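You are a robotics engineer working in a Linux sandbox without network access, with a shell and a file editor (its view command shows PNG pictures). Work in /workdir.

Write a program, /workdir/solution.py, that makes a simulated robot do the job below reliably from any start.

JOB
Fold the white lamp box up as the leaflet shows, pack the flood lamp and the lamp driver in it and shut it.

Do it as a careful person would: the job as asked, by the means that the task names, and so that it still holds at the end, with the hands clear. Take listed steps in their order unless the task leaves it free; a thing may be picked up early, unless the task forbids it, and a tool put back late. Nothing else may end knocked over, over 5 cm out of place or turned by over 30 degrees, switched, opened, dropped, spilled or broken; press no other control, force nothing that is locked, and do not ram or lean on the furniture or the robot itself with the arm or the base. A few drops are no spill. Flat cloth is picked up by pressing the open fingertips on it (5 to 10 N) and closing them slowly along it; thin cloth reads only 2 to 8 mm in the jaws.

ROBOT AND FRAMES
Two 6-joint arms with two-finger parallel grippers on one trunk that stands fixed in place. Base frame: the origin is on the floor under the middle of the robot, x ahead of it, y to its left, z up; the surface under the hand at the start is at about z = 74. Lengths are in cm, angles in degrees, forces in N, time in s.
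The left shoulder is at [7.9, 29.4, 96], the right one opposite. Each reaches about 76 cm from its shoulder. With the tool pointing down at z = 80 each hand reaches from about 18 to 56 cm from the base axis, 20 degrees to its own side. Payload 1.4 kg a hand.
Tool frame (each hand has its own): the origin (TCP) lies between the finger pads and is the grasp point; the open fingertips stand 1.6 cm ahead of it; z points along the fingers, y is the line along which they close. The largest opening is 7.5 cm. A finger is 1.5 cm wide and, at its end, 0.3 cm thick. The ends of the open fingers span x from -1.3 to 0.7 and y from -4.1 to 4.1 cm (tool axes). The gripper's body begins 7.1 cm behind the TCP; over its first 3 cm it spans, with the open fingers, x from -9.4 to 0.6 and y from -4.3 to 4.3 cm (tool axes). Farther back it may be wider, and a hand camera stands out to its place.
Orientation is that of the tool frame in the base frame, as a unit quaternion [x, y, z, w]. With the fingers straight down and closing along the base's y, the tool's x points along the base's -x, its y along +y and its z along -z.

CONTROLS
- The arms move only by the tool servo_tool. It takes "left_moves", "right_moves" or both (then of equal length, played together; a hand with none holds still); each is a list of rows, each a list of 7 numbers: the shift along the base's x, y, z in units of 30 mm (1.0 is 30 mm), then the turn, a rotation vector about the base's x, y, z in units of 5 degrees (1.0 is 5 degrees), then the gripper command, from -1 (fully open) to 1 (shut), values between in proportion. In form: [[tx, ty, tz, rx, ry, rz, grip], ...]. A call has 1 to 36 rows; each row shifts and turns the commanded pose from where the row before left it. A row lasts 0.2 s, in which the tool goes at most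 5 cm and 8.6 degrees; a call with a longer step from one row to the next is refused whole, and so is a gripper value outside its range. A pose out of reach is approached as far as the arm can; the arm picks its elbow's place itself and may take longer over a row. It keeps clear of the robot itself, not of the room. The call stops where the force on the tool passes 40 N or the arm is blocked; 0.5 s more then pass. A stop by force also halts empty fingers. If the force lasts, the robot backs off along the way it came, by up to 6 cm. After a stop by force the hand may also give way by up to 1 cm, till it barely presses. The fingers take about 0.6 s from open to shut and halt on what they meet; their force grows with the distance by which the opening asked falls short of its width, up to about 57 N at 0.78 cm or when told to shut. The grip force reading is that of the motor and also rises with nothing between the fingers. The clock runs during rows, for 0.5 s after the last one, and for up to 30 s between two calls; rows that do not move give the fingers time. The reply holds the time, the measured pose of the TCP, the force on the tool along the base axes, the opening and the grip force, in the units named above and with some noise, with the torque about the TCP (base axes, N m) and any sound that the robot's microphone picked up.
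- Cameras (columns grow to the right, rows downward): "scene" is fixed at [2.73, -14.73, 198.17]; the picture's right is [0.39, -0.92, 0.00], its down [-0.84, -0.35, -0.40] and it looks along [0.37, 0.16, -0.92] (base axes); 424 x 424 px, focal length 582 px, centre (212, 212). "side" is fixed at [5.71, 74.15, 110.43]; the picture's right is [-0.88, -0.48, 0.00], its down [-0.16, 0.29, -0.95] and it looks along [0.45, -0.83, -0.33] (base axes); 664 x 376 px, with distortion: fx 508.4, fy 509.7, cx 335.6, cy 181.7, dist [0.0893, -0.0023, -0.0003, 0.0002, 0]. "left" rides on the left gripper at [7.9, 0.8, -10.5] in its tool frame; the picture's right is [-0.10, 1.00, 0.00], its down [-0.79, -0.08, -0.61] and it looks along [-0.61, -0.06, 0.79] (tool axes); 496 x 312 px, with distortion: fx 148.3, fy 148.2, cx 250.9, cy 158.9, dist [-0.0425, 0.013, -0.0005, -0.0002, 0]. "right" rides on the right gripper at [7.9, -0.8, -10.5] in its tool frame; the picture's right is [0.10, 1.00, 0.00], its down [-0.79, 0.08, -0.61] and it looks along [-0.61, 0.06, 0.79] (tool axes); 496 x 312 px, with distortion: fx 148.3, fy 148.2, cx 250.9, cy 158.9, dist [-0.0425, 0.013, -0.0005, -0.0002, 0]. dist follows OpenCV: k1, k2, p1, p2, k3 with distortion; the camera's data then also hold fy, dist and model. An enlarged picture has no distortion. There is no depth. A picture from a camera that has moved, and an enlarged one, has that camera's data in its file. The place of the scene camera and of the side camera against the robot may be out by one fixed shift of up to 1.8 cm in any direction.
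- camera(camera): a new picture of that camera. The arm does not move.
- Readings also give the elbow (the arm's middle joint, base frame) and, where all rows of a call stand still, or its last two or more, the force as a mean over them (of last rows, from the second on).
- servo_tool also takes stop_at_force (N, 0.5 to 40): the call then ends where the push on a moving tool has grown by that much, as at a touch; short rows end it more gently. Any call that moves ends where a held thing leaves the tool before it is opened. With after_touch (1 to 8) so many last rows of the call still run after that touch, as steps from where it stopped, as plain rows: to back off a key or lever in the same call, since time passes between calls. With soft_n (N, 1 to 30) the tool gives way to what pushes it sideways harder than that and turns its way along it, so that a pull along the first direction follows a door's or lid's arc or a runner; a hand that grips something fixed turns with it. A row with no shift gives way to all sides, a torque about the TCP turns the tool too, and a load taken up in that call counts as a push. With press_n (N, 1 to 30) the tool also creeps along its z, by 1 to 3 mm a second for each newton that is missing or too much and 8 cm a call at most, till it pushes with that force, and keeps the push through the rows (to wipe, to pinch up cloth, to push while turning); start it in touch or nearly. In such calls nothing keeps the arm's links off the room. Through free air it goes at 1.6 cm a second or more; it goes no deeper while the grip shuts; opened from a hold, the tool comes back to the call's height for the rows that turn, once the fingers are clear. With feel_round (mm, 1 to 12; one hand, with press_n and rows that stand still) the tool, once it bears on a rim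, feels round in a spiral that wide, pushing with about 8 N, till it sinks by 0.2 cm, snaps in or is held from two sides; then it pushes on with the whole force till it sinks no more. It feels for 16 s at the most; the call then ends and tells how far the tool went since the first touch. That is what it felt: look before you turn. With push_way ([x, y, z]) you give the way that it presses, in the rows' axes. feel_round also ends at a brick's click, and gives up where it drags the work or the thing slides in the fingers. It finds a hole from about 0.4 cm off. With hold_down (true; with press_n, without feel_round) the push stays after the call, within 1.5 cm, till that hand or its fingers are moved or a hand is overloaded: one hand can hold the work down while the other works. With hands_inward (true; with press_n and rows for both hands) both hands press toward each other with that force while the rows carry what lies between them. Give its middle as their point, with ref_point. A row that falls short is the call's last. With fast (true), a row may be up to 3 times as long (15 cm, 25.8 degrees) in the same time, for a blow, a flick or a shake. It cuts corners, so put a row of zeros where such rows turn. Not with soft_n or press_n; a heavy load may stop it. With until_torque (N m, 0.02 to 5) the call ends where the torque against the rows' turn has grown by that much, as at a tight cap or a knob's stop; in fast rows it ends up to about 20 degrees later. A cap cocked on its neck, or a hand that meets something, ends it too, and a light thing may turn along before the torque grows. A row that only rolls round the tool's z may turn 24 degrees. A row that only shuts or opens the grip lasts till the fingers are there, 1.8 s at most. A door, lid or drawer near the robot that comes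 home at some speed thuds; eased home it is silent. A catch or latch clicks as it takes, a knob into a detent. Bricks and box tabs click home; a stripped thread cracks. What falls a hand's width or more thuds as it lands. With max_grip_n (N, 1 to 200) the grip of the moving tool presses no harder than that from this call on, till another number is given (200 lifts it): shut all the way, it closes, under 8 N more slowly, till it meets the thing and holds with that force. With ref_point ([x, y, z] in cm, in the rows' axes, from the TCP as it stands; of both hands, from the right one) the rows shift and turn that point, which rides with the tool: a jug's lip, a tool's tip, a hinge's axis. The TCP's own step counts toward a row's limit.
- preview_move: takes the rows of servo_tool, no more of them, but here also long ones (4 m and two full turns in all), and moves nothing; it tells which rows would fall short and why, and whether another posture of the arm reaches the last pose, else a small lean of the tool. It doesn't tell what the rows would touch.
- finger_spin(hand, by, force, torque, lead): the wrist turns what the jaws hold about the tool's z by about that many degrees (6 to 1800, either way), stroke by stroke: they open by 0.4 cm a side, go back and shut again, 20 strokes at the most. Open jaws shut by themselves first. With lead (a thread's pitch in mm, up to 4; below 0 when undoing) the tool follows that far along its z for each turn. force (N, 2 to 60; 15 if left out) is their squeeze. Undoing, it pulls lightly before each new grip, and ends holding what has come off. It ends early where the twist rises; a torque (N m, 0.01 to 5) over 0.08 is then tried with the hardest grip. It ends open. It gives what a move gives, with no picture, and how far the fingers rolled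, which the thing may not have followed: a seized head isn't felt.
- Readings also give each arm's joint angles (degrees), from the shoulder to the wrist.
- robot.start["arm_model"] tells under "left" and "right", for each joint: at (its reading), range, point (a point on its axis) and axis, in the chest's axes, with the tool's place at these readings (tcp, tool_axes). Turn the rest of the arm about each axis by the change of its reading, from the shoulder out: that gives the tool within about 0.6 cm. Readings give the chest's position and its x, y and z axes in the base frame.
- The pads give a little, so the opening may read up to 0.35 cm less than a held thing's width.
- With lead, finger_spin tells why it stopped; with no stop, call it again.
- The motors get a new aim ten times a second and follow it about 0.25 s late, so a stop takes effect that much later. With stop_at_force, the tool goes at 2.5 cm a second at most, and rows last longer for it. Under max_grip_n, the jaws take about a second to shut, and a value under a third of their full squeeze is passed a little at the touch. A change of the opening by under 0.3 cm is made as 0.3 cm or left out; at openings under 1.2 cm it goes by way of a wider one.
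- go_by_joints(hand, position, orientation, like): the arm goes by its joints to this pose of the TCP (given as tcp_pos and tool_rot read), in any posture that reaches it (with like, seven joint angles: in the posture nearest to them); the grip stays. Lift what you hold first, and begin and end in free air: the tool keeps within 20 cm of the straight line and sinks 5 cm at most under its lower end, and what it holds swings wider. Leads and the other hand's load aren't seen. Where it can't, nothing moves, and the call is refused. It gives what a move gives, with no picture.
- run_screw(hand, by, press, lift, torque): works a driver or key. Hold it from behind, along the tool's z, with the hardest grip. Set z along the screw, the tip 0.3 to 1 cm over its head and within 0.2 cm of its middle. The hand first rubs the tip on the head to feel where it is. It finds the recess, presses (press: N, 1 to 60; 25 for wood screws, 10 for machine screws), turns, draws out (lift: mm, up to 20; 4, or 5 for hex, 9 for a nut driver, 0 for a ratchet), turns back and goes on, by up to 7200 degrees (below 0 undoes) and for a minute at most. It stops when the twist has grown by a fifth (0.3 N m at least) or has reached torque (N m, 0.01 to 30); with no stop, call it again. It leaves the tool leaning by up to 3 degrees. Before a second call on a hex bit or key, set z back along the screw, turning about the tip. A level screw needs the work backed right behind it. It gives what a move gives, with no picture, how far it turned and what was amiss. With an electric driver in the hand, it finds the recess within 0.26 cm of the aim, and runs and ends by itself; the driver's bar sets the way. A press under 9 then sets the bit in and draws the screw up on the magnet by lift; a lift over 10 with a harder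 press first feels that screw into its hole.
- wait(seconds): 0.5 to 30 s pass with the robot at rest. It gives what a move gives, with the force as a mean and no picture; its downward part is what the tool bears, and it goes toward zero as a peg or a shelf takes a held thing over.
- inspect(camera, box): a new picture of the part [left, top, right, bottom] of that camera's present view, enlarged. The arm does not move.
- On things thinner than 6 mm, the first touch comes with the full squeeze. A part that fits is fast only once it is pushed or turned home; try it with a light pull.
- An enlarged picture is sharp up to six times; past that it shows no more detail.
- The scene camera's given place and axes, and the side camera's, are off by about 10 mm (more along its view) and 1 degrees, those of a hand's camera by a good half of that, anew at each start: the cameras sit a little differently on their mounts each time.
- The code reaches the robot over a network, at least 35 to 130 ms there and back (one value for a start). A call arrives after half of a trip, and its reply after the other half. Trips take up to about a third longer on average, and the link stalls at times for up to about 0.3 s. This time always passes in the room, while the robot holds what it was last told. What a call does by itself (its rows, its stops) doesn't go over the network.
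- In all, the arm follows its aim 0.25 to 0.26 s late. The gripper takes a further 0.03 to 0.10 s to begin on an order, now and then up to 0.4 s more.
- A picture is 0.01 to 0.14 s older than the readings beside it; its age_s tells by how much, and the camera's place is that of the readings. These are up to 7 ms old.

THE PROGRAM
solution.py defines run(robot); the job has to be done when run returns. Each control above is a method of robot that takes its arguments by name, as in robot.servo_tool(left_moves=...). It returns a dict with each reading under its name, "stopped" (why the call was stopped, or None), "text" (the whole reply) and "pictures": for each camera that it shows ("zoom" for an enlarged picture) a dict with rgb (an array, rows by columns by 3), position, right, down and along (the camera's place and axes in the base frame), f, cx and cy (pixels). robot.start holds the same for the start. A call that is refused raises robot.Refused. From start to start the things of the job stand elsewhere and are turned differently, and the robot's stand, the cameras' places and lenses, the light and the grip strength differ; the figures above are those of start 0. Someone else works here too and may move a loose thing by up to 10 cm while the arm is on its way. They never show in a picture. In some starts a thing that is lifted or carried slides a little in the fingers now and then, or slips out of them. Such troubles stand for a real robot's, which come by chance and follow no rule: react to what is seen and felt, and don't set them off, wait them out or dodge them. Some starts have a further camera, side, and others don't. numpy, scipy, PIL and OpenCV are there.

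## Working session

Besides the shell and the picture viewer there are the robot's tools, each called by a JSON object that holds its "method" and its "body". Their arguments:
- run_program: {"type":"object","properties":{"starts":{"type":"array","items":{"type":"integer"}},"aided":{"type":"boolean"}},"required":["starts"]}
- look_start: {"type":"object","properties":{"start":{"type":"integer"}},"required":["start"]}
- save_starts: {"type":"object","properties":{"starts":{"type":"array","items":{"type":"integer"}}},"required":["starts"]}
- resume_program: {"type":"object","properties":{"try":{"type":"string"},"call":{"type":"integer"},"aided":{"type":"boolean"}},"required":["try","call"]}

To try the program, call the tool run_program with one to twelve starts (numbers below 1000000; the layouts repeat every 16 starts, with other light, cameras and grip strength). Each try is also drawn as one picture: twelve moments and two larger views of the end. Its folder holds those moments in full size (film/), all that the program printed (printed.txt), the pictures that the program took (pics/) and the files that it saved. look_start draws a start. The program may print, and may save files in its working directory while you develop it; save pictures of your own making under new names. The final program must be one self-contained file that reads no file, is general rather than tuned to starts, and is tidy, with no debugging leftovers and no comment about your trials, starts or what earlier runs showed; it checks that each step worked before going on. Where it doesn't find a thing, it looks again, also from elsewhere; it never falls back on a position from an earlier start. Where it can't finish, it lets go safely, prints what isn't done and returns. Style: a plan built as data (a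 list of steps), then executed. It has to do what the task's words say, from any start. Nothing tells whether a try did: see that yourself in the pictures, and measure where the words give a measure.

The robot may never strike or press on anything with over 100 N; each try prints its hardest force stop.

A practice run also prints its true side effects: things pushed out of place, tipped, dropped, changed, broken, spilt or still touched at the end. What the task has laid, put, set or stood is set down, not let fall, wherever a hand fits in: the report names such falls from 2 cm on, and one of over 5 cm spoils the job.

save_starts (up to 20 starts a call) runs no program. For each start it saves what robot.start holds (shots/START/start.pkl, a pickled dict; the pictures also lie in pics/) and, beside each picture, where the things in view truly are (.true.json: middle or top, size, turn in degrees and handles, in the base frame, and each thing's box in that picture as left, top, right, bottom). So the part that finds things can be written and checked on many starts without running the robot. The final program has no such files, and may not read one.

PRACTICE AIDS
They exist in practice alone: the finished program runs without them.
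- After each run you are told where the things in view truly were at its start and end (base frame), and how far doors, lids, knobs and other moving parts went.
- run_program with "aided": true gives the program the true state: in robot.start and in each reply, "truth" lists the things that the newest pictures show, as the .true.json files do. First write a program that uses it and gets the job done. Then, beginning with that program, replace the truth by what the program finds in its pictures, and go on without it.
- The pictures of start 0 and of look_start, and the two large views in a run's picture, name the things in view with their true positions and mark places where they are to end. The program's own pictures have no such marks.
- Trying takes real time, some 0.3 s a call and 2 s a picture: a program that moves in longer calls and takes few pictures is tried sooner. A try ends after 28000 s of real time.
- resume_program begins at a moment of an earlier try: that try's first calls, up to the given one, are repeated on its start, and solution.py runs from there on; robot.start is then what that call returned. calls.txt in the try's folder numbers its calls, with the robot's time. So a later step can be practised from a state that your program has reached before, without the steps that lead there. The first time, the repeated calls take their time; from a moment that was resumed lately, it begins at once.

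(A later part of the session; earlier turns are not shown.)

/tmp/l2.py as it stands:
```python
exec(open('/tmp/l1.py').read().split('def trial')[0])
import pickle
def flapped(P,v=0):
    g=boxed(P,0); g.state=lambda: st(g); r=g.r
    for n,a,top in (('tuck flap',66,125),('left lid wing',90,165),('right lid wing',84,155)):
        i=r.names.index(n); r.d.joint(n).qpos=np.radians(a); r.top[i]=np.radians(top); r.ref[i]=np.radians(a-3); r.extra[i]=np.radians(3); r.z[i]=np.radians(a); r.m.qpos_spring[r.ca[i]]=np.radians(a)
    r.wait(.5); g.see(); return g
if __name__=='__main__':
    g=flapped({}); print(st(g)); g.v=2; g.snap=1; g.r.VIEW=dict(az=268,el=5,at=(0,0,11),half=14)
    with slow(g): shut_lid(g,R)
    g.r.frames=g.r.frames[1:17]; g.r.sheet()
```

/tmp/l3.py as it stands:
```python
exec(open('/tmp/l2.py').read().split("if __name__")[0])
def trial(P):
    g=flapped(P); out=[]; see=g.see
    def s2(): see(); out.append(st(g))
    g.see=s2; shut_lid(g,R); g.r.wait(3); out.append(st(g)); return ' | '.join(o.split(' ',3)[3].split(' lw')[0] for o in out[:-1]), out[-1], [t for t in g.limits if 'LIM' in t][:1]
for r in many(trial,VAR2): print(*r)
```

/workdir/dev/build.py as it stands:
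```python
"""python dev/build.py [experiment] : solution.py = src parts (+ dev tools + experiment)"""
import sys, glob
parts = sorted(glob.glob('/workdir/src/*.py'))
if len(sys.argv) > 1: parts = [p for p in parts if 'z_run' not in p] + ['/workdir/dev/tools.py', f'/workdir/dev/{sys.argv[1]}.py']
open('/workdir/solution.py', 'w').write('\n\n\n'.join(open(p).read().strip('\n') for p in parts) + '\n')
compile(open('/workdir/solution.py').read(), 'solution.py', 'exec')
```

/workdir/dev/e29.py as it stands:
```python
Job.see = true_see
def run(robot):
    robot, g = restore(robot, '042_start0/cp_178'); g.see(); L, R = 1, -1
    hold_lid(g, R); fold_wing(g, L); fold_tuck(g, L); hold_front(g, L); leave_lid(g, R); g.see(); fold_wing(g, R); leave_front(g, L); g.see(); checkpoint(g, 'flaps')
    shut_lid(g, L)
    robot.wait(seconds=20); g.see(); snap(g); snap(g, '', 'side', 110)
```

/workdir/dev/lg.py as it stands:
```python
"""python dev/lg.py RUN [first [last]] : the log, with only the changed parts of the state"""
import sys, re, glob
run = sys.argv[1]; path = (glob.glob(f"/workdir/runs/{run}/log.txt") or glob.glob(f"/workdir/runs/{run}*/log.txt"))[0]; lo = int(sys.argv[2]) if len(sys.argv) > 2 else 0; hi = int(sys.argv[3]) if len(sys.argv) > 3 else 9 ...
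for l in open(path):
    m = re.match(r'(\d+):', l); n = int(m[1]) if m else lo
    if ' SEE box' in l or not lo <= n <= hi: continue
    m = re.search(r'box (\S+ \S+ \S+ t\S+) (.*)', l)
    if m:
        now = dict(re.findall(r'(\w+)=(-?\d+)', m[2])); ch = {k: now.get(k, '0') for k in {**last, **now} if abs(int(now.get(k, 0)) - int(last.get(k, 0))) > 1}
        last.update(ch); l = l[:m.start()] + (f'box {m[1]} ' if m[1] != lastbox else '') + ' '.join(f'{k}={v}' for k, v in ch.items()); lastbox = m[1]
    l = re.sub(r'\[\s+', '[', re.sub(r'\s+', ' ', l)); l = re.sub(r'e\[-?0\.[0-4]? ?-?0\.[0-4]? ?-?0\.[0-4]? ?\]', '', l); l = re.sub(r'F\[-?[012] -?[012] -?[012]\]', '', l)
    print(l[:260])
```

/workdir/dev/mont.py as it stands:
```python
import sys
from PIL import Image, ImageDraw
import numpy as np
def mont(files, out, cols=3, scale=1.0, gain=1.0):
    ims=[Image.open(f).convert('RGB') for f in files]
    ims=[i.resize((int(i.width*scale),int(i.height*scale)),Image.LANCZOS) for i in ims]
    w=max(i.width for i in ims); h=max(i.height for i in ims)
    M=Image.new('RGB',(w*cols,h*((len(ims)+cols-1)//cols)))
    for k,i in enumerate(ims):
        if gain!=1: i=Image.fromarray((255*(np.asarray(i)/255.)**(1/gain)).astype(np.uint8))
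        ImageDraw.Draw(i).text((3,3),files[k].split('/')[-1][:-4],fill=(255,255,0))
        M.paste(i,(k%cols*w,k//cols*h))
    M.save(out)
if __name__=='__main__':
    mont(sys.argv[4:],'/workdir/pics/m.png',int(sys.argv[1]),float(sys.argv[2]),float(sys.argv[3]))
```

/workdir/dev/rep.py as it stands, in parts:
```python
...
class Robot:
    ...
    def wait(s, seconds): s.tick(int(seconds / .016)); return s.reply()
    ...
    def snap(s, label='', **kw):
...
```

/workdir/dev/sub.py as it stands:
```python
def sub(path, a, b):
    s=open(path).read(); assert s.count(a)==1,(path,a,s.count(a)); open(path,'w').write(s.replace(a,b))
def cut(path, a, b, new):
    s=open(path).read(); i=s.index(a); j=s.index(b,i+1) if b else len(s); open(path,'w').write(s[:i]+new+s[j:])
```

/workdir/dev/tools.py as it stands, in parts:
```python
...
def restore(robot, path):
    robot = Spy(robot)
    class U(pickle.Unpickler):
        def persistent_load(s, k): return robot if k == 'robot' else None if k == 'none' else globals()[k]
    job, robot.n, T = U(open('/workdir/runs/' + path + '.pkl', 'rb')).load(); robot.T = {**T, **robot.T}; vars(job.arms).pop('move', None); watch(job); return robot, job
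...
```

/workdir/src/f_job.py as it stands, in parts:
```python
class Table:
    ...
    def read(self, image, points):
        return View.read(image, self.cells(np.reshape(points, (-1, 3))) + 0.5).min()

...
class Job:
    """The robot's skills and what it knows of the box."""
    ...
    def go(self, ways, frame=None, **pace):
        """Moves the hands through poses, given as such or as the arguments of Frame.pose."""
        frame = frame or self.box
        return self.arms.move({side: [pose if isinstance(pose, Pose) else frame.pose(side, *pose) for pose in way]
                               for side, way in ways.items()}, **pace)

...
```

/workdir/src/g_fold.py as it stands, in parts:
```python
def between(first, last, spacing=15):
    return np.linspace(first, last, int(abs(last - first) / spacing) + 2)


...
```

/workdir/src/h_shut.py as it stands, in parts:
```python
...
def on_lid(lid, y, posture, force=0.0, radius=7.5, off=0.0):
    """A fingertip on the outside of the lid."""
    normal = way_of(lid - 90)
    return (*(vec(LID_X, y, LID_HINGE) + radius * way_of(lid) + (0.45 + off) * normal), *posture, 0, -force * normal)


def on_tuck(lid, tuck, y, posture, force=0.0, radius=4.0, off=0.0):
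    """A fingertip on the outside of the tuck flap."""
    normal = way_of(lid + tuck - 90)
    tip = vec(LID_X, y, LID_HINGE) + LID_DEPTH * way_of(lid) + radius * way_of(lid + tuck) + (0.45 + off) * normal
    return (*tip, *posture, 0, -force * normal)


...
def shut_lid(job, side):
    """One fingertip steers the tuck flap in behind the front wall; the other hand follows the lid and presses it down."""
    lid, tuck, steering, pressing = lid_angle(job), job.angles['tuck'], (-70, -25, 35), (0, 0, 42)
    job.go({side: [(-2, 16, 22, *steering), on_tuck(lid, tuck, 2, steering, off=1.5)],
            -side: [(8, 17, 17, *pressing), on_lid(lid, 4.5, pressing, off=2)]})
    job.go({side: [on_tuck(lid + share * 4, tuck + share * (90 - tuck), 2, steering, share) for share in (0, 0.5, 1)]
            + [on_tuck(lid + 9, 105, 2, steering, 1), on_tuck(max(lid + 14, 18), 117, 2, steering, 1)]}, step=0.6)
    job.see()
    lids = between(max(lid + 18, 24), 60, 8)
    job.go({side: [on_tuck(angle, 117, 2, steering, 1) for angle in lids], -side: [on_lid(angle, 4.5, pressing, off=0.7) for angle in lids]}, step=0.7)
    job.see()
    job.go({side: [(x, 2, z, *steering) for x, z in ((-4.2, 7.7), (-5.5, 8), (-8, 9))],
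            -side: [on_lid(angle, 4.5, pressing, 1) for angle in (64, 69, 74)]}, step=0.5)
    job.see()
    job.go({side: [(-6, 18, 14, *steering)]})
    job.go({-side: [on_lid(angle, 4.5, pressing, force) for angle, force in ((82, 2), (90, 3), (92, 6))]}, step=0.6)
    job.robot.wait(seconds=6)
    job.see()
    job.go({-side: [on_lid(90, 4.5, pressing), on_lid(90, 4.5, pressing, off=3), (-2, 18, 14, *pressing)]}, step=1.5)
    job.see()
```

```bash
cd /workdir && python dev/lg.py 043; cut -c1-200 /tmp/l4.txt | head -18
```

```text
179:408s r[4.8 -16.1 11.6] l[1.9 20.9 15. ] box 40.2 -0.6 0 t0 front=90 back=89 tuck=-3 lfe=90 lbe=90 lo=90 lt=93 li=86 rfe=90 rbe=89 ro=90 rt=92 ri=88
180:409s r[4.9 -6.2 9.8] 
181:413s r[5.1 -6.1 9.7] box 40.3 -0.6 -1 t0 
182:415s l[7.2 15.6 10. ]e[-0.4 0.1 -0.5] 
183:416s l[7.5 11.2 9.8] 
184:421s l[4.8 5.5 9.5] box 40.4 -0.6 -1 t0 lw=163
185:424s l[4.4 16.1 12.1] lw=89
186:429s l[7.4 1.9 20.6]e[0.2 -0.1 0.5] 
187:432s l[2.1 2.2 14.6]e[0.5 0.2 0.3] box 40.4 -0.6 0 t0 tuck=123
188:436s l[0.3 17.1 22.4] tuck=65
189:440s l[-5.1 6. 9. ] 
190:441s l[-5.3 4.1 4.3] 
191:445s l[-5.1 3.9 4.3]F[-1 2 4] box 40.5 -0.6 0 t0 
192:447s r[5.3 -15.7 11. ] box 40.5 -0.5 0 t0 
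193:448s r[7.4 -15.5 10.5] 
194:449s r[7.5 -11. 10. ] 
195:454s r[5.3 -5.8 9.5]e[0.5 -0.5 -0.3] box 40.8 -0.3 2 t0 rw=155
196:458s r[4.2 -16.1 12. ] rw=84
197:460s l[-4.4 20.2 14.9]e[0.6 0.2 -0.1] 
197:460s CP flaps 
198:465s l[3. 1.7 20.1] r[7.6 -4.3 13.4] 
199:468s l[-0.3 1.8 13.8]e[0.8 -0.2 0.5] back=91 tuck=116 lid=9
200:472s l[-3.8 1.8 7.6] r[-0.1 -4.4 11.3]e[0.7 0.1 0.3] tuck=120 rw=88 lid=47
201:476s l[-8.3 2.4 8.7] r[-1.5 -4.4 8.9] tuck=69 lid=67
202:477s l[-5.8 18.3 14.1] 
203:479s r[-2.1 -4.7 6.2]F[0 0 6] tuck=59 lid=87
205:489s r[-1.9 -18. 13.9] tuck=55 lid=56
err [ 0.2 -0.4  0. ] [ 0.1  0.2  0.1 -0.7  0.5  0.4]
0|10s l[ 7.5 15.7 10.3]F[0 0 0] 40.5 0.1 -1 t0 lid=1 tuck=3 lw=-0 rw=1  ['Rf-1-rlw', 'Rf1-rlw', 'lid-Rf-1', 'lid-Rf1', 'rlw-Rslide-1', 'rlw-Rslide1']
1|11s l[ 7.4 11.4  9.4]F[0 0 0] 40.5 0.1 -1 t0 lid=1 tuck=3 lw=-0 rw=1  ['Rf-1-rlw', 'Rf1-rlw', 'lid-Rf-1', 'lid-Rf1', 'rlw-Rslide-1', 'rlw-Rslide1']
2|12s l[ 6.  11.4  9.4]F[0 0 0] 40.5 0.1 -1 t0 lid=1 tuck=3 lw=4 rw=1  ['Lf-1-llw', 'Rf-1-rlw', 'Rf1-rlw', 'lid-Rf-1', 'lid-Rf1', 'rlw-Rslide1']
3|13s l[ 5.7 11.3  9.4]F[0 0 0] 40.5 0.1 -1 t0 lid=1 tuck=3 lw=13 rw=1  ['Lf-1-llw', 'Rf-1-rlw', 'Rf1-rlw', 'lid-Rf-1', 'lid-Rf1', 'rlw-Rslide1']
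4|14s l[ 5.4 11.2  9.5]F[1 1 0] 40.5 0.1 -1 t0 lid=1 tuck=3 lw=22 rw=1  ['Lf-1-llw', 'Rf-1-rlw', 'Rf1-rlw', 'lid-Rf-1', 'lid-Rf1', 'rlw-Rslide-1', 'rlw-Rslide1']
5|14s l[ 4.9 10.9  9.5]F[ 0  1 -1] 40.4 0.1 -0 t0 lid=0 tuck=3 lw=34 rw=1  ['Lf-1-llw', 'Rf-1-rlw', 'Rf1-rlw', 'lid-Rf-1', 'lid-Rf1', 'rlw-Rslide1']
6|15s l[ 4.5 10.3  9.4]F[1 1 1] 40.4 0.1 -0 t0 lid=0 tuck=3 lw=47 rw=1  ['Lf-1-llw', 'Rf-1-rlw', 'Rf1-rlw', 'lid-Rf-1', 'lid-Rf1', 'rlw-Rslide-1', 'rlw-Rslide1']
7|16s l[4.2 9.7 9.4]F[0 1 0] 40.4 0.1 -0 t0 lid=0 tuck=3 lw=59 rw=1  ['Lf-1-llw', 'Rf-1-rlw', 'Rf1-rlw', 'lid-Rf-1', 'lid-Rf1', 'rlw-Rslide-1', 'rlw-Rslide1']
8|17s l[4.  8.9 9.3]F[0 1 0] 40.4 0.1 -0 t0 lid=1 tuck=3 lw=70 rw=1  ['Lf-1-llw', 'Rf-1-rlw', 'Rf1-rlw', 'lid-Rf-1', 'lid-Rf1', 'rlw-Rslide-1', 'rlw-Rslide1']
9|17s l[3.8 8.2 9.3]F[-1  1  0] 40.4 0.1 -0 t0 lid=1 tuck=3 lw=81 rw=1  ['Lf-1-llw', 'Rf-1-rlw', 'Rf1-rlw', 'lid-Rf-1', 'lid-Rf1', 'rlw-Rslide-1', 'rlw-Rslide1']
10|18s l[3.9 7.4 9.3]F[-1  1  0] 40.4 0.1 -1 t0 lid=2 tuck=3 lw=92 rw=0  ['Lf-1-llw', 'Rf-1-rlw', 'Rf1-rlw', 'lid-Rf-1', 'lid-Rf1', 'rlw-Rslide-1', 'rlw-Rslide1']
11|19s l[4.  6.8 9.3]F[-1  1  0] 40.3 0.1 -1 t0 lid=3 tuck=3 lw=103 rw=0  ['Lf-1-llw', 'Rf-1-rlw', 'Rf1-rlw', 'lid-Rf-1', 'lid-Rf1', 'rlw-Rslide-1', 'rlw-Rslide1']
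12|20s l[4.4 6.5 9.3]F[0 1 0] 40.4 0.1 -1 t0 lid=2 tuck=3 lw=114 rw=0  ['Lf-1-llw', 'Lf1-lid', 'Rf-1-rlw', 'Rf1-rlw', 'lid-Rf-1', 'lid-Rf1', 'rlw-Rslide-1', 'rlw-Rslide1']
13|21s l[4.7 6.5 9.2]F[0 3 0] 40.3 0.1 -0 t0 lid=2 tuck=3 lw=127 rw=1  ['Lf-1-llw', 'Lf1-lid', 'Rf-1-rlw', 'Rf1-rlw', 'lid-Rf-1', 'lid-Rf1', 'rlw-Rslide-1', 'rlw-Rslide1']
14|21s l[4.9 6.4 9.2]F[0 3 0] 40.2 0.0 -0 t0 lid=3 tuck=3 lw=141 rw=1  ['Lf-1-llw', 'Lf1-lid', 'Lf1-llw', 'Rf-1-rlw', 'Rf1-rlw', 'lid-Rf-1', 'lid-Rf1', 'rlw-Rslide-1', 'rlw-Rslide1']
15|22s l[4.9 6.4 9.2]F[0 3 0] 40.3 0.0 -0 t0 lid=3 tuck=3 lw=142 rw=1  ['Lf-1-llw', 'Lf1-lid', 'Rf-1-rlw', 'Rf1-rlw', 'lid-Rf-1', 'lid-Rf1', 'rlw-Rslide-1', 'rlw-Rslide1']
16|23s l[5.  6.4 9.2]F[0 3 0] 40.3 0.0 -1 t0 lid=3 tuck=3 lw=142 rw=1  ['Lf-1-llw', 'Lf1-lid', 'Rf-1-rlw', 'Rf1-rlw', 'lid-Rf-1', 'lid-Rf1', 'rlw-Rslide1']
```

```bash
cd /workdir && python - <<'EOF'
exec(open('dev/sub.py').read())
cut('src/h_shut.py','    job.go({side: [on_tuck(lid + share','    job.go({side: [(-6, 18', '''    job.go({side: [on_tuck(lid + share * 4, tuck + share * (90 - tuck), 2, steering, share, 3.7) for share in (0, 0.5, 1)]
            + [on_tuck(lid + 8, 105, 2, steering, 1.3, 3.7), on_tuck(max(lid + 12, 15), 116, 2, steering, 1.3, 3.7)]}, step=0.6)
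    job.see()
    lids = between(max(lid + 15, 18), 60, 8)
    job.go({-side: [on_lid(lids[0] - 8, 4.5, pressing)]}, step=1.0)
    job.go({side: [on_tuck(angle, 116, 2, steering, 1.3, 3.7) for angle in lids],
            -side: [on_lid(angle, 4.5, pressing, 1.2) for angle in (*lids, 66, 72)]}, step=0.7)
    job.see()
    job.go({side: [(x, 2, z, *steering) for x, z in ((-5, 8), (-8, 9))]}, step=0.8)
''')
EOF
sed -i 's/Job.see = true_see/Job.see = true_see/' dev/e29.py
cat > dev/e30.py <<'EOF'
Job.see = true_see
def run(robot):
    robot, g = restore(robot, '043_start0/cp_197'); g.see(); L, R = 1, -1
    shut_lid(g, L)
    robot.wait(seconds=20); g.see(); snap(g); snap(g, '', 'side', 110)
EOF
python dev/build.py e30; python /tmp/l3.py
```

```text
t0 lid=12 tuck=117 | t0 lid=69 tuck=111 | t0 lid=92 tuck=87 | t0 lid=91 tuck=88 40.5 -0.0 0 t0 lid=91 tuck=88 lw=90 rw=88 []
t0 lid=12 tuck=117 | t0 lid=69 tuck=111 | t0 lid=92 tuck=87 | t0 lid=92 tuck=88 40.5 -0.0 0 t0 lid=92 tuck=88 lw=90 rw=88 []
t0 lid=11 tuck=116 | t0 lid=69 tuck=105 | t0 lid=92 tuck=87 | t0 lid=91 tuck=88 40.5 -0.0 0 t0 lid=91 tuck=88 lw=90 rw=88 []
t0 lid=12 tuck=117 | t0 lid=70 tuck=111 | t0 lid=94 tuck=85 | t0 lid=92 tuck=87 40.5 -0.0 0 t0 lid=92 tuck=87 lw=90 rw=88 []
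t0 lid=13 tuck=117 | t0 lid=70 tuck=105 | t0 lid=92 tuck=87 | t0 lid=91 tuck=88 40.3 0.0 2 t0 lid=91 tuck=88 lw=90 rw=88 []
t0 lid=13 tuck=121 | t0 lid=73 tuck=109 | t0 lid=94 tuck=85 | t0 lid=93 tuck=86 40.5 -0.0 0 t0 lid=93 tuck=86 lw=90 rw=88 []
t0 lid=12 tuck=121 | t0 lid=70 tuck=106 | t0 lid=92 tuck=87 | t0 lid=91 tuck=88 40.7 -0.1 2 t0 lid=91 tuck=88 lw=90 rw=88 []
t0 lid=11 tuck=115 | t0 lid=70 tuck=106 | t0 lid=92 tuck=87 | t0 lid=92 tuck=88 40.8 0.2 3 t0 lid=92 tuck=88 lw=90 rw=88 []
t0 lid=11 tuck=116 | t0 lid=69 tuck=107 | t0 lid=92 tuck=87 | t0 lid=91 tuck=88 40.5 -0.0 0 t0 lid=91 tuck=88 lw=90 rw=88 []
t0 lid=13 tuck=123 | t0 lid=71 tuck=111 | t0 lid=92 tuck=87 | t0 lid=91 tuck=88 40.7 -0.1 1 t0 lid=91 tuck=88 lw=90 rw=88 []
```

{"method": "resume_program", "body": {"try": "043_start0", "call": 197, "aided": true}}

```text
start 0: the program ran to its end; ended at 510 s after 14 calls; force stops 0; side effects: none; picture: runs/044_start0/film.png
truly, at the start (base frame, cm): white lamp box middle [44.1, 5.0, 74.1], turned -27.0 degrees; flood lamp middle [42.2, 34.8, 75.2], turned 115.0 degrees; white lamp box inside top [44.3, 5.4, 74.2], turned -27.0 degrees; lamp driver middle [49.5, -24.1, 74.9], turned 42.0 degrees; white lamp box left back ear middle [38.3, 16.9, 74.1], turned to 0.0 degrees (shut 90.0, open 0.0); white lamp box left lid wing middle [42.5, 24.2, 74.1], turned to 0.0 degrees (shut 90.0, open 0.0); white lamp box left inner wall middle [27.8, 13.2, 74.1], turned to -0.0 degrees (shut 90.0, open 0.0); white lamp box left wall top middle [30.7, 11.8, 74.1], turned to -0.0 degrees (shut 90.0, open 0.0); white lamp box left outer wall middle [33.7, 10.3, 74.1], turned to -0.0 degrees (shut 90.0, open 0.0); white lamp box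 front wall middle [40.4, -2.3, 74.1], turned to 0.0 degrees (shut 90.0, open 0.0); white lamp box left front ear middle [31.1, 2.6, 74.1], turned to -0.0 degrees (shut 90.0, open 0.0); white lamp box back wall middle [47.8, 12.4, 74.1], turned to -0.0 degrees (shut 90.0, open 0.0); white lamp box lid middle [51.4, 19.6, 74.1], turned to -0.0 degrees (shut 90.0, open 0.0); white lamp box right front ear middle [50.0, -6.9, 74.1], turned to -0.0 degrees (shut 90.0, open 0.0); white lamp box tuck flap middle [54.9, 26.5, 74.1], turned to -0.0 degrees (shut 90.0, open 0.0); white lamp box right outer wall middle [54.6, -0.2, 74.1], turned to -0.0 degrees (shut 90.0, open 0.0)
truly, at the end (base frame, cm): white lamp box middle [41.3, -0.3, 74.1], turned -92.0 degrees; flood lamp middle [41.6, 1.9, 75.4], turned 178.0 degrees; white lamp box inside top [41.7, -0.4, 74.2], turned -92.0 degrees; lamp driver middle [41.5, -4.1, 75.1], turned 2.0 degrees; white lamp box right wall top middle [41.1, -8.7, 80.3], turned to 91.5 degrees (shut 90.0, open 0.0); white lamp box left wall top middle [41.6, 8.0, 80.3], turned to 93.1 degrees (shut 90.0, open 0.0); white lamp box right outer wall middle [41.1, -8.9, 77.2], turned to 89.6 degrees (shut 90.0, open 0.0); white lamp box right lid wing middle [41.1, -8.1, 77.8], turned to 89.1 degrees (shut 90.0, open 0.0); white lamp box right inner wall middle [41.1, -8.4, 77.3], turned to 87.8 degrees (shut 90.0, open 0.0); white lamp box left outer wall middle [41.6, 8.3, 77.2], turned to 89.6 degrees (shut 90.0, open 0.0); white lamp box left lid wing middle [41.6, 7.4, 77.8], turned to 89.1 degrees (shut 90.0, open 0.0); white lamp box left inner wall middle [41.6, 7.7, 77.3], turned to 86.3 degrees (shut 90.0, open 0.0); white lamp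 box lid middle [41.3, -0.3, 80.1], turned to 91.3 degrees (shut 90.0, open 0.0); white lamp box front wall middle [36.2, -0.2, 77.2], turned to 89.3 degrees (shut 90.0, open 0.0); white lamp box tuck flap middle [36.4, -0.2, 77.1], turned to 88.3 degrees (shut 90.0, open 0.0); white lamp box back wall middle [46.4, -0.5, 77.2], turned to 91.1 degrees (shut 90.0, open 0.0)
truly, parts that move: white lamp box left back ear turns from 90 (shut) to 0 (open) degrees: 0 at the start, 0 to 0 on the way, 0 at the end; white lamp box left lid wing turns from 90 (shut) to 0 (open) degrees: 0 at the start, 0 to 162.6 on the way, 89.1 at the end; white lamp box left inner wall turns from 90 (shut) to 0 (open) degrees: -0 at the start, -0 to 86.3 on the way, 86.3 at the end; white lamp box left wall top turns from 90 (shut) to 0 (open) degrees: -0 at the start, -0 to 93.3 on the way, 93.1 at the end; white lamp box left outer wall turns from 90 (shut) to 0 (open) degrees: -0 at the start, -0 to 89.6 on the way, 89.6 at the end; white lamp box front wall turns from 90 (shut) to 0 (open) degrees: 0 at the start, 0 to 90.5 on the way, 89.3 at the end; white lamp box left front ear turns from 90 (shut) to 0 (open) degrees: -0 at the start, -0 to -0 on the way, -0 at the end; white lamp box back wall turns from 90 (shut) to 0 (open) degrees: -0 at the start, -0 to 91.2 on the way, 91.1 at the end
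```

```bash
cd /workdir && python dev/lg.py 044; python dev/mont.py 2 1 1 runs/044_start0/s_*.png
```

```text
198:465s l[3. 1.7 20.1] r[7.6 -4.3 13.3] box 40.8 -0.3 2 t0 front=90 back=89 tuck=64 lfe=90 lbe=90 lw=89 lo=90 lt=93 li=86 rfe=90 rbe=89 rw=84 ro=90 rt=92 ri=88
199:468s l[0.5 1.8 14.4]e[1. -0.2 0.6] back=91 tuck=115 lid=9
200:469s r[4.4 -4.6 13.7] 
201:474s l[-4.2 2. 7.5] r[-1.4 -4.5 9.1]e[0.5 0. 0. ] box 41.3 -0.4 -2 t0 tuck=106 rw=89 lid=66
202:475s l[-8.2 2.3 8.8] 
203:477s l[-5.7 18.3 14.3] 
204:479s r[-2.3 -4.9 5.8]e[0.1 -0.4 -0.7]F[0 -1 7] tuck=88 lid=91
206:489s r[-2. -18. 14.] box 41.3 -0.3 -2 t0 
```

View /workdir/pics/m.png

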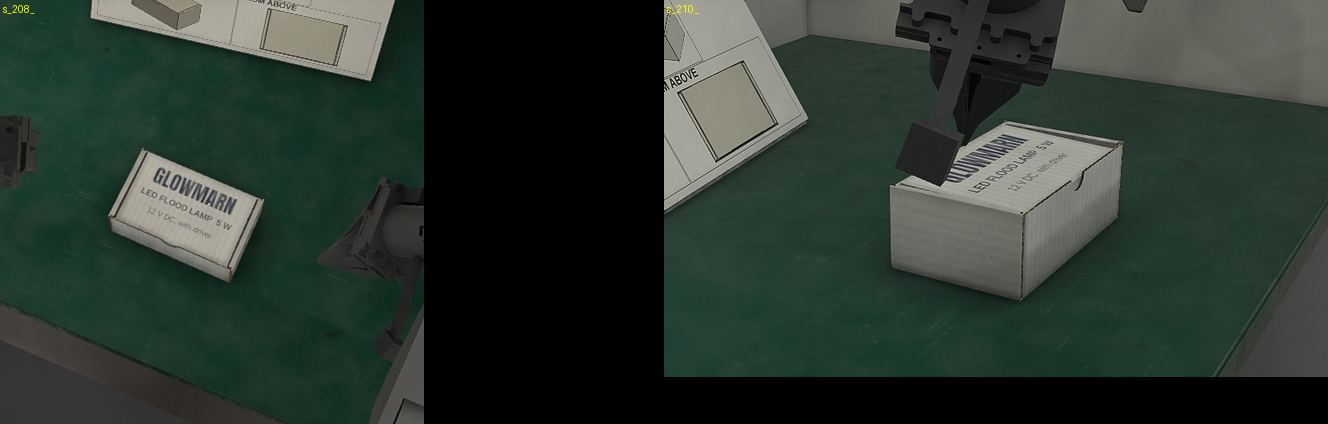

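```bash
cd /workdir
python dev/lg.py 041 | cut -c1-200; grep -h "out of reach" -r runs/*/log.txt | head -5 | cut -c1-300; ls runs/*/v_* 2>/dev/null | cut -d/ -f2 | uniq -c
```

```text
72:156s r[-2.5 -3.2 0.8] l[-2.6 22. 13.1] box 40.6 0.1 2 t0 front=87 back=89 tuck=4 lfe=-12 lbe=-17 rfe=-12 rbe=-16
73:158s r[-2.4 -3.5 -0. ]F[0 2 12] 
74:160s l[7.4 10.9 2.9] 
75:168s l[5.1 5.4 3. ] back=74 lbe=172
76:170s l[2.4 15.2 6. ] lbe=98
77:173s l[-7.2 11.1 3.1] 
78:179s l[-5.3 5.5 3.2]e[-1.1 -0.5 0.2] front=70 lfe=166
79:181s l[-2. 15.1 6.1] front=73 lfe=93
80:183s r[-3.5 -4.1 13.5]e[0.5 0.2 0.5] 
81:185s r[-3. -21.3 16. ] 
82:188s l[-2.4 3.2 0.8] r[-2.6 -22. 13.2] 
83:190s l[-2.4 3.7 -0.1]F[2 -2 12] 
84:193s r[8.3 -10.7 3.2]F[3 0 -1] 
85:201s r[6.2 -5.2 4.2]e[1.5 0.4 1.5] back=54 rbe=156
86:203s r[3.3 -15. 6.3] back=68 rbe=87
87:206s r[-7.9 -10.9 3.3] front=76 rfe=-9
88:212s r[-5.7 -5.3 3.4]e[-1.4 0.5 0.5] front=65 rfe=163
89:214s r[-2.8 -14.9 6.2] front=73 rfe=91
90:216s l[-3.6 4. 13.5]e[0.5 -0.2 0.5] 
90:216s CP ears 
91:220s l[-0.8 4. 0.6] r[-2.5 -22. 13.3]e[0.5 0. 0.3] 
92:222s l[-0.8 4.2 -0.1]F[0 -1 13] 
93:226s r[-7.8 -6.4 2.9] 
94:228s r[-5.8 -6.7 3.6] front=92
95:230s r[-6.4 -19.9 12.4]e[0.6 0.1 0.4] 
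96:234s r[8. -6.5 2.6]F[3 0 0] 
97:237s r[5.3 -6.6 3.9]e[0.5 0.4 0.4]F[4 0 -2] box 40.6 0.2 2 t0 back=92
98:240s r[3.2 -21.6 10.6]e[0.1 0.4 0.6] 
98:240s CP righted 
99:242s r[-2.5 -22.3 1.2] 
100:245s r[-2.3 -21. -0.3]e[0.1 0.6 -0.3]F[-2 -14 3] 
101:248s r[-2.2 -16. 5.3]e[0.3 0.6 0.5] rt=9 ri=77
102:250s r[-2.3 -23.8 5.1] rt=0 ri=36
103:252s r[-2.2 -18.8 2.5] 
104:254s r[-1.9 -18.4 2.7]e[0.1 0.7 0.4] ri=42
105:258s r[-2.2 -14.8 9. ]F[0 3 -3] box 40.3 0.0 0 t3 back=86 ri=18 ro=48
106:260s r[-1.3 -16.9 12.9]e[0.7 0.3 0.7] box 40.3 0.1 0 t0 
107:262s r[-2. -15.3 4. ] ro=41
108:265s r[-1.2 -6.4 7.8]e[0.5 0.2 0.8] rbe=90 rt=11 ri=58 ro=90
109:268s r[-2. -6.1 5.2]e[-0.3 0.5 -0.9]F[2 1 18] rt=99 ri=45
111:274s r[-1.6 -10.9 9.2] rfe=89 rbe=87 rt=58 ro=50
111:274s tab 6.86 8.16 50.0 57.5 45.3 
112:276s r[-1.4 -7.6 5.3] rbe=89 ro=83
113:281s r[-1.5 -7.8 3.1] rt=90 ri=78 ro=90
114:282s TEXT stopped in row 3 (right hand): the held thing left the tool; the commanded pose is now the measured one 
114:282s r[-1.4 -8.3 3.2] rt=74 ri=106
114:282s tab 8.14 0.18 90.0 73.9 106.4 
115:283s r[-1.5 -8.1 3.2] 
116:285s r[-1.9 -8.3 2.9]F[2 0 13] 
117:287s TEXT heard: click 
117:287s r[-2.1 -8.4 2.6]F[2 1 17] back=88 rt=90 ri=91
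119:291s r[-1.7 -8.3 2.8]F[0 0 12] rt=92 ri=89
119:291s tab 8.15 0.04 89.6 91.5 89.0 
120:292s TEXT left hand out of reach, approached as far as the arm can: row 1 (row 1: the arm would meet the other arm; short by 5.4 cm and 10.0 degrees) 
120:292s l[2.7 1. 2.8] 
121:296s l[-2.1 23.3 7.1]e[0.4 -0.7 0.1] 
121:296s CP right 
122:298s l[-2.3 22.1 1.2]e[0.2 -0.5 0.2] 
123:301s l[-2. 20.9 -0.3]e[0.5 -0.7 -0.3]F[-1 12 6] box 40.3 -0.1 0 t0 
124:304s l[-1.9 15.7 5.3]e[0.6 -0.8 0.5] box 40.4 -0.5 0 t0 lt=9 li=74
125:306s l[-2. 23.5 5. ]e[0.5 -0.1 -0. ] lt=0 li=35
126:307s l[-1.9 18.6 2.5]e[0.1 -0.5 0.2] 
127:309s l[-1.5 18.1 2.7]e[0.5 -1. 0.4] lt=2 li=43
128:313s l[-2.3 15. 8.8] box 40.4 -0.5 0 t10 li=27 lo=42
129:314s l[-1. 16.6 13. ]e[1. -0.6 0.8] box 40.4 -0.5 0 t3 li=21
130:317s l[-1.8 15.1 4. ] box 40.4 -0.5 0 t2 
131:320s l[-0.9 6.1 7.8]e[0.8 -0.5 0.8]F[-1 2 3] box 40.4 -0.5 -1 t1 lt=12 li=59 lo=90
132:322s l[-1.9 5.8 5. ]e[-0.2 -0.8 -1.1]F[1 0 19] box 40.4 -0.5 -1 t0 lbe=90 lt=96 li=47
134:329s l[-1.4 10.5 9.2]e[0.3 -0.5 0.2] lfe=89 lt=54 lo=50
134:329s tab 6.94 8.30 50.2 54.2 47.1 
135:331s l[-0.9 7.4 5.3]e[0.8 -0.2 0.3] lo=86
136:336s l[-1.2 7.8 3.1]e[0.5 -0.1 0.3] box 40.4 -0.6 -1 t0 lt=86 li=82 lo=90
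137:337s TEXT stopped in row 3 (left hand): the held thing left the tool; the commanded pose is now the measured one 
137:337s l[-1.1 8.2 3.3] lfe=91 lt=72 li=106
137:337s tab 7.89 0.20 90.4 71.7 106.2 
138:338s l[-1.1 8.3 3.3]e[0.6 -0.1 0.3] lt=70 li=111
139:340s l[-1.5 8.4 3. ]F[1 0 13] 
140:341s l[-1.6 8.5 2.8]F[2 -2 17] lt=77 li=104
141:343s TEXT heard: click 
141:343s l[-1.9 8.6 2.3]e[-0.2 0.3 -0.7]F[3 -2 20] lt=92 li=88
143:347s l[-1.5 8.4 2.5]F[-1 -2 10] box 40.3 -0.6 -1 t0 lt=94 li=86
143:347s tab 8.14 0.01 89.6 94.4 86.0 
143:347s CP left 
144:348s r[1.2 -7.2 4.7]e[2.9 1.1 1.9] box 40.4 -0.6 -1 t1 
145:351s r[0. -17.9 15.1]e[3.1 1.1 2.1] box 40.4 -0.6 -1 t0 lid=-2
146:352s l[-1.4 8.3 3.1] box 40.2 -0.5 0 t0 front=90 lid=0
147:355s l[-3. 19.4 12.9] 
148:360s tab 8.02 0.04 89.6 91.7 87.6 
148:360s tab 8.02 0.02 89.6 93.3 86.0 
148:360s CP sides 
14:16s   TEXT left hand out of reach, approached as far as the arm can: row 10 (row 10: joint 6 at its end (1 is at the shoulder); short by 1.1 cm and 2.0 degrees) | left joints allow a turn about the tool's z of: [220.0, 0.0] | right joints al
15:17s   TEXT left hand out of reach, approached as far as the arm can: row 2 (row 2: joint 6 at its end (1 is at the shoulder); short by 2.2 cm and 5.0 degrees) | left joints allow a turn about the tool's z of: [250.0, 0.0] | right joints allo
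28:43s   TEXT left hand out of reach, approached as far as the arm can: row 5 (row 5: the arm would meet the robot's body; short by 0.4 cm and 1.0 degrees) | left joints allow a turn about the tool's z of: [0.0, -10.0] | right joints allow a tu
147:247s   TEXT left hand out of reach, approached as far as the arm can: row 1 (row 1: the arm would meet the other arm; short by 3.7 cm and 7.0 degrees)
150:248s   TEXT right hand out of reach, approached as far as the arm can: row 1 (row 1: the arm would meet the other arm; short by 11.3 cm and 19.0 degrees)
      5 016_start1
      5 016_start14
      5 016_start4
     14 021_start0
     32 023_start0
      2 024_start0
      1 025_start0
      1 026_start0
      2 027_start0
      2 028_start0
      3 029_start0
```

```bash
cd /workdir && ls runs | tail -22 | tr '\n' ' '; python dev/lg.py 038_start0 | cut -c1-170 | head -50; python dev/lg.py 035_start5 | cut -c1-220
```

```text
027_start0 028_start0 029_start0 030_start0 031_start0 032_start0 033_start0 034_start0 035_start0 035_start14 035_start5 036_start0 037_start10 038_start0 039_start0 040_start0 040_start21 040_start3 041_start0 042_start0 043_start0 044_start0 38:54s r[1.5 -0. 1. ] l[29.3 0.4 9. ] box 35.9 -3.5 87 t0 
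39:56s r[1. 0.3 -0.2]e[-0.3 -0.5 -0.4]F[1 0 15] 
40:58s l[28.3 -0. 1.1] 
41:60s l[26.8 -0.2 -0.3]F[-1 12 3] 
42:63s l[22.1 -0.1 4.6] tuck=4
43:65s l[29.4 0.2 5. ] 
44:67s l[28.1 0.1 0.9] 
45:70s l[26.9 -0.2 -0.3]F[-1 12 4] 
46:72s l[22.8 -0.2 4.9]e[0.2 0.4 0.5]F[-1 3 2] tuck=77
47:74s l[29.6 0.1 4.8]e[-0.1 0.5 -0.2] tuck=36
48:76s l[24.8 -0.1 2.1] 
49:78s l[24.3 -0.1 2.6]F[0 2 4] tuck=42
50:85s l[17.4 -0.5 16.4]e[0.6 0.8 0. ] box 35.9 -2.8 88 t0 tuck=16 back=50 lid=3
51:87s l[18.8 -0.5 19.8]e[0.5 -0. 0.1] tuck=4 back=43 lid=0
52:88s r[-7.9 -0.2 8.8] 
53:90s l[3.2 0.2 18.8] r[-15.3 -2.2 9.2] 
54:92s l[1.6 -0.1 0.9] r[-15.3 -2.2 9.2] 
55:94s l[1.9 -0.3 -0.2]e[-0.2 0.5 -0.4]F[1 -2 15] 
56:95s r[-12.5 -2.7 1.2] 
57:98s r[-11. -2.8 -0.3]e[0.4 0.6 -0.3]F[-2 -11 3] 
58:101s r[-6.6 -2.9 5.7]e[0.4 -0.3 0.8]F[0 -4 2] box 35.9 -2.7 88 t0 front=75
59:103s r[-13.9 -2.7 4.8] front=35
60:107s r[-3.1 0.4 1.6]e[-0.4 -1.2 -1.1]F[-3 -5 3] front=138
61:108s r[-3. 0.5 1. ]e[-0.5 -1.4 -1.2]F[0 -7 16] front=147 lfe=-16 rfe=-16
62:113s l[13. 0.7 2.7]e[-0.7 0.2 -0.3] front=153 lfe=-28 rfe=-28
63:116s l[2.2 0. 2.7] back=135
64:120s r[-21.6 -0.2 10.1] box 35.9 -2.4 88 t0 back=138 front=91 lfe=-12 rfe=-12
65:122s l[2.2 0.1 1.8]e[-0.1 0.8 -0.4]F[0 0 16] back=147 lbe=-8 rbe=-8
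67:137s l[21.8 -0. 11.6] box 35.9 -2.6 88 t0 back=93 front=73 lbe=-17 rbe=-17
67:137s CP walls 
68:141s l[-5. 3.2 7.9] r[-21.7 3.6 16. ] 
69:144s l[-5.5 2.8 4.1]F[-2 1 3] box 36.0 -3.0 87 t0 back=90 front=90
70:150s l[5.4 0.8 8.8] box 40.6 0.1 2 t0 
71:153s l[18.7 2.1 12.9] 
71:153s CP turned 
72:156s r[-2.5 -3.3 1. ] l[-2.9 21.9 13. ] front=87
73:158s r[-2.6 -3.7 -0.1]F[-1 1 16] 
74:160s l[6.9 11.1 1.6]e[-0.7 0.2 -1.1] 
75:168s l[5.7 5.6 4.3]e[1.4 0.1 1.3] back=74 lbe=28
76:170s l[2.2 15. 5.6] lbe=21
77:173s l[-7.3 11.1 2.9] 
78:179s l[-4.9 5.8 3.3]e[-1.1 -0.1 0.1] front=70 lfe=158
79:182s l[-2.4 15.1 5.7] front=73 lfe=88
80:183s r[-3.7 -4. 13. ] 
81:185s r[-3.1 -21.3 15.8] 
82:189s l[-2.4 3.4 0.9] r[-2.6 -22.1 13.1] 
83:191s l[-2.7 3.8 -0.1]e[-0.5 0.4 -0.3]F[-1 -1 19] 
84:194s r[7.7 -11. 1.8]e[-0.6 -0. -0.9]F[3 0 -1] rbe=-14
85:201s r[5.7 -5.5 4.4]e[1.3 0.1 1.4] back=55 rbe=147
86:204s r[3.3 -15. 5.9] back=68 rbe=83
1:2s l[31.9 16.6 20. ] r[32.1 -17. 19.8] box 37.8 -17.8 43 t0 
4:5s l[39.1 4.2 12.8] r[38.5 -22. 12.8]e[-0.5 -0. -0.2] 
7:8s l[39.6 4.2 12.5]e[-0.4 0.2 -0.5] r[39.9 -22. 12.7] 
10:10s l[41.9 6.8 13.8] r[41.9 -24.9 14. ] 
12:10s blank (38.7,-17.0,44.7) true (37.8,-17.8,43.0) edge 22.0 8 {'fl': ('(40.8,31.3,78.6)', [41.4, 29.4, 75.2]), 'ld': ('(56.4,-48.4,77.2)', [54.8, -50.3, 74.9])} 
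12:10s goal (34.0,-4.0,88.0) 
12:10s parked [[41.4, 29.4, 75.2], [54.8, -50.3, 74.9]] 
13:14s l[28.1 3.5 0.6] r[-12.7 3.5 0.8] 
14:17s l[27.2 3.3 0.1]F[6 1 7] r[-11.4 3.4 -0.1]F[-4 -3 4] 
16:26s l[22.1 30.4 0.1]e[1.4 -3.1 0.1] r[-1.8 7.4 0.1]e[2. 2.4 0.1]F[0 0 5] box 40.2 -14.0 42 t0 
17:27s l[24.8 34.5 6.2] r[-5.9 6.2 5.9]e[-0.1 0.7 -0.1] box 39.8 -14.4 43 t0 
18:29s l[19.2 24.9 11.8] r[1. 6.2 11.8] 
21:34s l[28.1 4.2 0.9]e[-0.7 0.4 -0.1] r[-13.3 3.7 0.9]e[-0.6 -0.1 -0.1] 
22:36s l[27.4 3.5 0. ]F[5 4 7] r[-10.5 3.2 -0.1]e[0.9 0.7 -0.1]F[-4 -4 4] box 40.7 -13.9 43 t0 
24:45s l[18.5 29.3 0.1]e[1.5 -2.9 0.1] r[-5.3 6.5 0.2]e[2. 2.9 0.2]F[1 2 4] box 42.1 -11.1 41 t0 
25:47s l[21. 33. 6.3]e[0.7 -0.5 0.3] r[-9.7 5. 6. ]e[0. 0.7 0. ] box 41.9 -11.4 41 t0 
26:49s l[15.6 23.5 12. ] r[-2.7 5. 11.7] 
29:54s l[28. 3.6 1. ] r[-13.1 3.7 1. ]e[-0.5 -0. -0. ] 
30:56s l[27.2 3.3 0.1]F[5 3 5] r[-10.5 3.2 -0.1]e[1. 0.6 -0.1]F[-6 -6 4] box 42.7 -10.9 41 t0 
32:66s TEXT left hand out of reach, approached as far as the arm can: row 3 (row 3: the arm would meet the robot's body; short by 0.3 cm and 1.0 degrees) 
32:66s l[14.3 28.8 0.2]F[4 -2 2] r[-8. 5.9 0.2]e[2.5 3.9 0.2] box 43.5 -9.8 39 t0 
33:66s TEXT left hand out of reach, approached as far as the arm can: row 1 (row 1: the arm would meet the robot's body; short by 5.6 cm and 11.0 degrees) 
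33:66s l[14.3 28.8 0.2]F[3 -1 2] r[-8.2 5.6 0.1]e[2.5 5.6 -5.9]F[0 2 3] 
34:68s l[9.8 26.9 10. ]e[-3.7 2. -2. ] r[-3.1 6.1 4.4]e[0.9 4. -7.6] box 43.4 -9.8 39 t0 
37:74s TEXT stopped in row 14 (right hand): the force on the tool passed its limit at 48 N (the readings are from after the stop); the commanded pose is now the measured one 
37:74s l[26.2 7.5 0.3] r[-9.6 5.6 0.1] 
38:78s l[26.4 4.1 0.1]e[-1.1 0.1 0.1]F[4 2 5] r[-9.8 3.7 0.1]e[1.1 1.4 0.1]F[-4 -2 7] box 43.6 -10.0 40 t0 
40:87s TEXT left hand out of reach, approached as far as the arm can: row 4 (row 4: the arm would meet the robot's body; short by 0.6 cm and 1.0 degrees) 
40:87s l[10.1 30.7 0.2] r[-10.6 5. 0.2]e[2.7 3.7 0.2]F[0 -3 3] box 43.5 -10.1 40 t0 
41:88s TEXT left hand out of reach, approached as far as the arm can: row 1 (row 1: the arm would meet the robot's body; short by 7.8 cm and 17.0 degrees) 
41:88s l[10. 30.8 0.2] r[-13. 4.3 0.1]e[1.4 3.6 -5.9] box 43.4 -10.1 40 t0 
42:90s l[7.2 25.2 11.2]e[-2. 1.2 -0.8] r[-8.3 4.9 4.5]e[-0.5 1.7 -7.5] 
45:95s TEXT stopped in row 14 (right hand): the force on the tool passed its limit at 46 N (the readings are from after the stop); the commanded pose is now the measured one 
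45:95s l[27. 6.6 0.5] r[-12.2 5.3 -0. ]F[1 0 4] 
46:99s l[25.7 4.1 0.4]e[-1.5 -0.4 0.4]F[5 2 3] r[-12. 4.7 -0.1]e[-1.2 0.7 -0.1]F[-8 -4 8] box 43.1 -10.4 40 t0 
48:108s TEXT left hand out of reach, approached as far as the arm can: row 5 (row 5: the arm would meet the robot's body; short by 0.7 cm and 1.0 degrees) 
48:108s l[10.3 32.6 0.6] r[-11.1 6.5 -0. ]e[1.4 3.9 -0. ] box 43.8 -9.3 37 t0 
49:109s TEXT left hand out of reach, approached as far as the arm can: row 1 (row 1: the arm would meet the robot's body; short by 5.8 cm and 13.0 degrees) 
49:109s l[10.3 32.7 0.6] r[-12. 5.7 -0.1]e[1.4 4.8 -6.1]F[0 2 3] 
50:111s l[8.8 23.2 11.9] r[-7.7 5.8 4.5]e[-0.6 2.3 -7.5] box 43.8 -9.2 37 t0 
52:111s blank (44.5,-8.0,38.9) true (43.8,-9.2,37.0) 18 
52:111s CP placed 
53:117s TEXT stopped in row 13 (right hand): the force on the tool passed its limit at 40 N (the readings are from after the stop); the commanded pose is now the measured one 
53:117s r[5.2 2. 0.4] l[21.3 13.3 6.7] box 43.9 -9.2 37 t0 
54:120s r[0.9 0.4 -0.1]e[-0.7 -0.1 -0.3]F[-2 1 19] box 43.7 -9.5 37 t0 
55:122s l[21.7 11.7 0.2]e[-12.2 5.5 -0.8] 
56:125s l[20.1 11. -0.2]e[-12.3 4.6 -0.2]F[6 5 9] 
57:128s l[17.2 9.8 2.8]e[-10. 4.7 -1.6] 
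58:129s TEXT left hand out of reach, approached as far as the arm can: row 5 (row 5: joint 4 at its end (1 is at the shoulder); short by 0.6 cm and 4.0 degrees) 
58:129s l[16.2 16.8 1.6] 
59:131s l[22.3 10.8 1.8]e[-11.3 4.8 0.8] 
60:134s l[20.4 10.9 -0.1]e[-12. 4.3 -0.1]F[6 7 4] 
61:137s l[17.7 9.1 4.2]e[-9.3 4.2 -0.3] 
62:139s TEXT left hand out of reach, approached as far as the arm can: row 6 (row 6: joint 4 at its end (1 is at the shoulder); short by 1.4 cm and 7.0 degrees) 
62:139s l[16.5 16.7 3. ]F[3 -1 -1] 
63:141s l[22.5 10.8 1.8]e[-11.1 4.9 0.8] 
64:144s l[20.3 11.1 -0. ]e[-12.2 4.5 -0. ]F[8 5 7] 
65:146s l[17.4 9.6 3.7]e[-9.8 4.3 -0.7] box 43.7 -9.6 37 t0 
66:148s TEXT left hand out of reach, approached as far as the arm can: row 5 (row 5: joint 4 at its end (1 is at the shoulder); short by 0.7 cm and 4.0 degrees) 
66:148s l[16.8 16.4 2.7]F[3 -1 -1] 
67:150s l[22.8 10.2 2.8]e[-10.5 4.6 1.8] 
68:153s l[20.5 10.8 -0.1]e[-11.9 4.2 -0.1]F[6 5 2] box 43.7 -9.6 38 t0 
69:156s l[17.7 9. 4.1]e[-9.3 4. -0.4] 
70:157s TEXT left hand out of reach, approached as far as the arm can: row 5 (row 5: joint 4 at its end (1 is at the shoulder); short by 0.6 cm and 4.0 degrees) 
70:157s l[17.4 15.6 3.3] 
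71:160s l[22.1 11.2 0.6]e[-12.1 5.1 -0.4] 
72:162s l[20.5 10.9 -0.1]e[-12.3 4.4 -0.1]F[7 7 4] 
73:165s l[17.4 9.5 3.9]e[-10.1 4.3 -0.6] 
74:167s TEXT left hand out of reach, approached as far as the arm can: row 6 (row 6: joint 4 at its end (1 is at the shoulder); short by 1.5 cm and 7.0 degrees) 
74:167s l[16.6 16.9 2.8] 
75:168s TEXT left hand out of reach, approached as far as the arm can: row 4 (row 4: joint 4 at its end (1 is at the shoulder); short by 0.3 cm and 2.0 degrees) 
75:168s l[15.4 17.7 3. ] 
76:170s TEXT left hand out of reach, approached as far as the arm can: row 1 (row 1: joint 4 at its end (1 is at the shoulder); short by 0.4 cm and 4.0 degrees) 
76:170s l[15. 18. 3.]F[4 -1 0] 
77:171s TEXT left hand out of reach, approached as far as the arm can: row 1 (row 1: joint 4 at its end (1 is at the shoulder); short by 0.7 cm and 1.0 degrees) 
```

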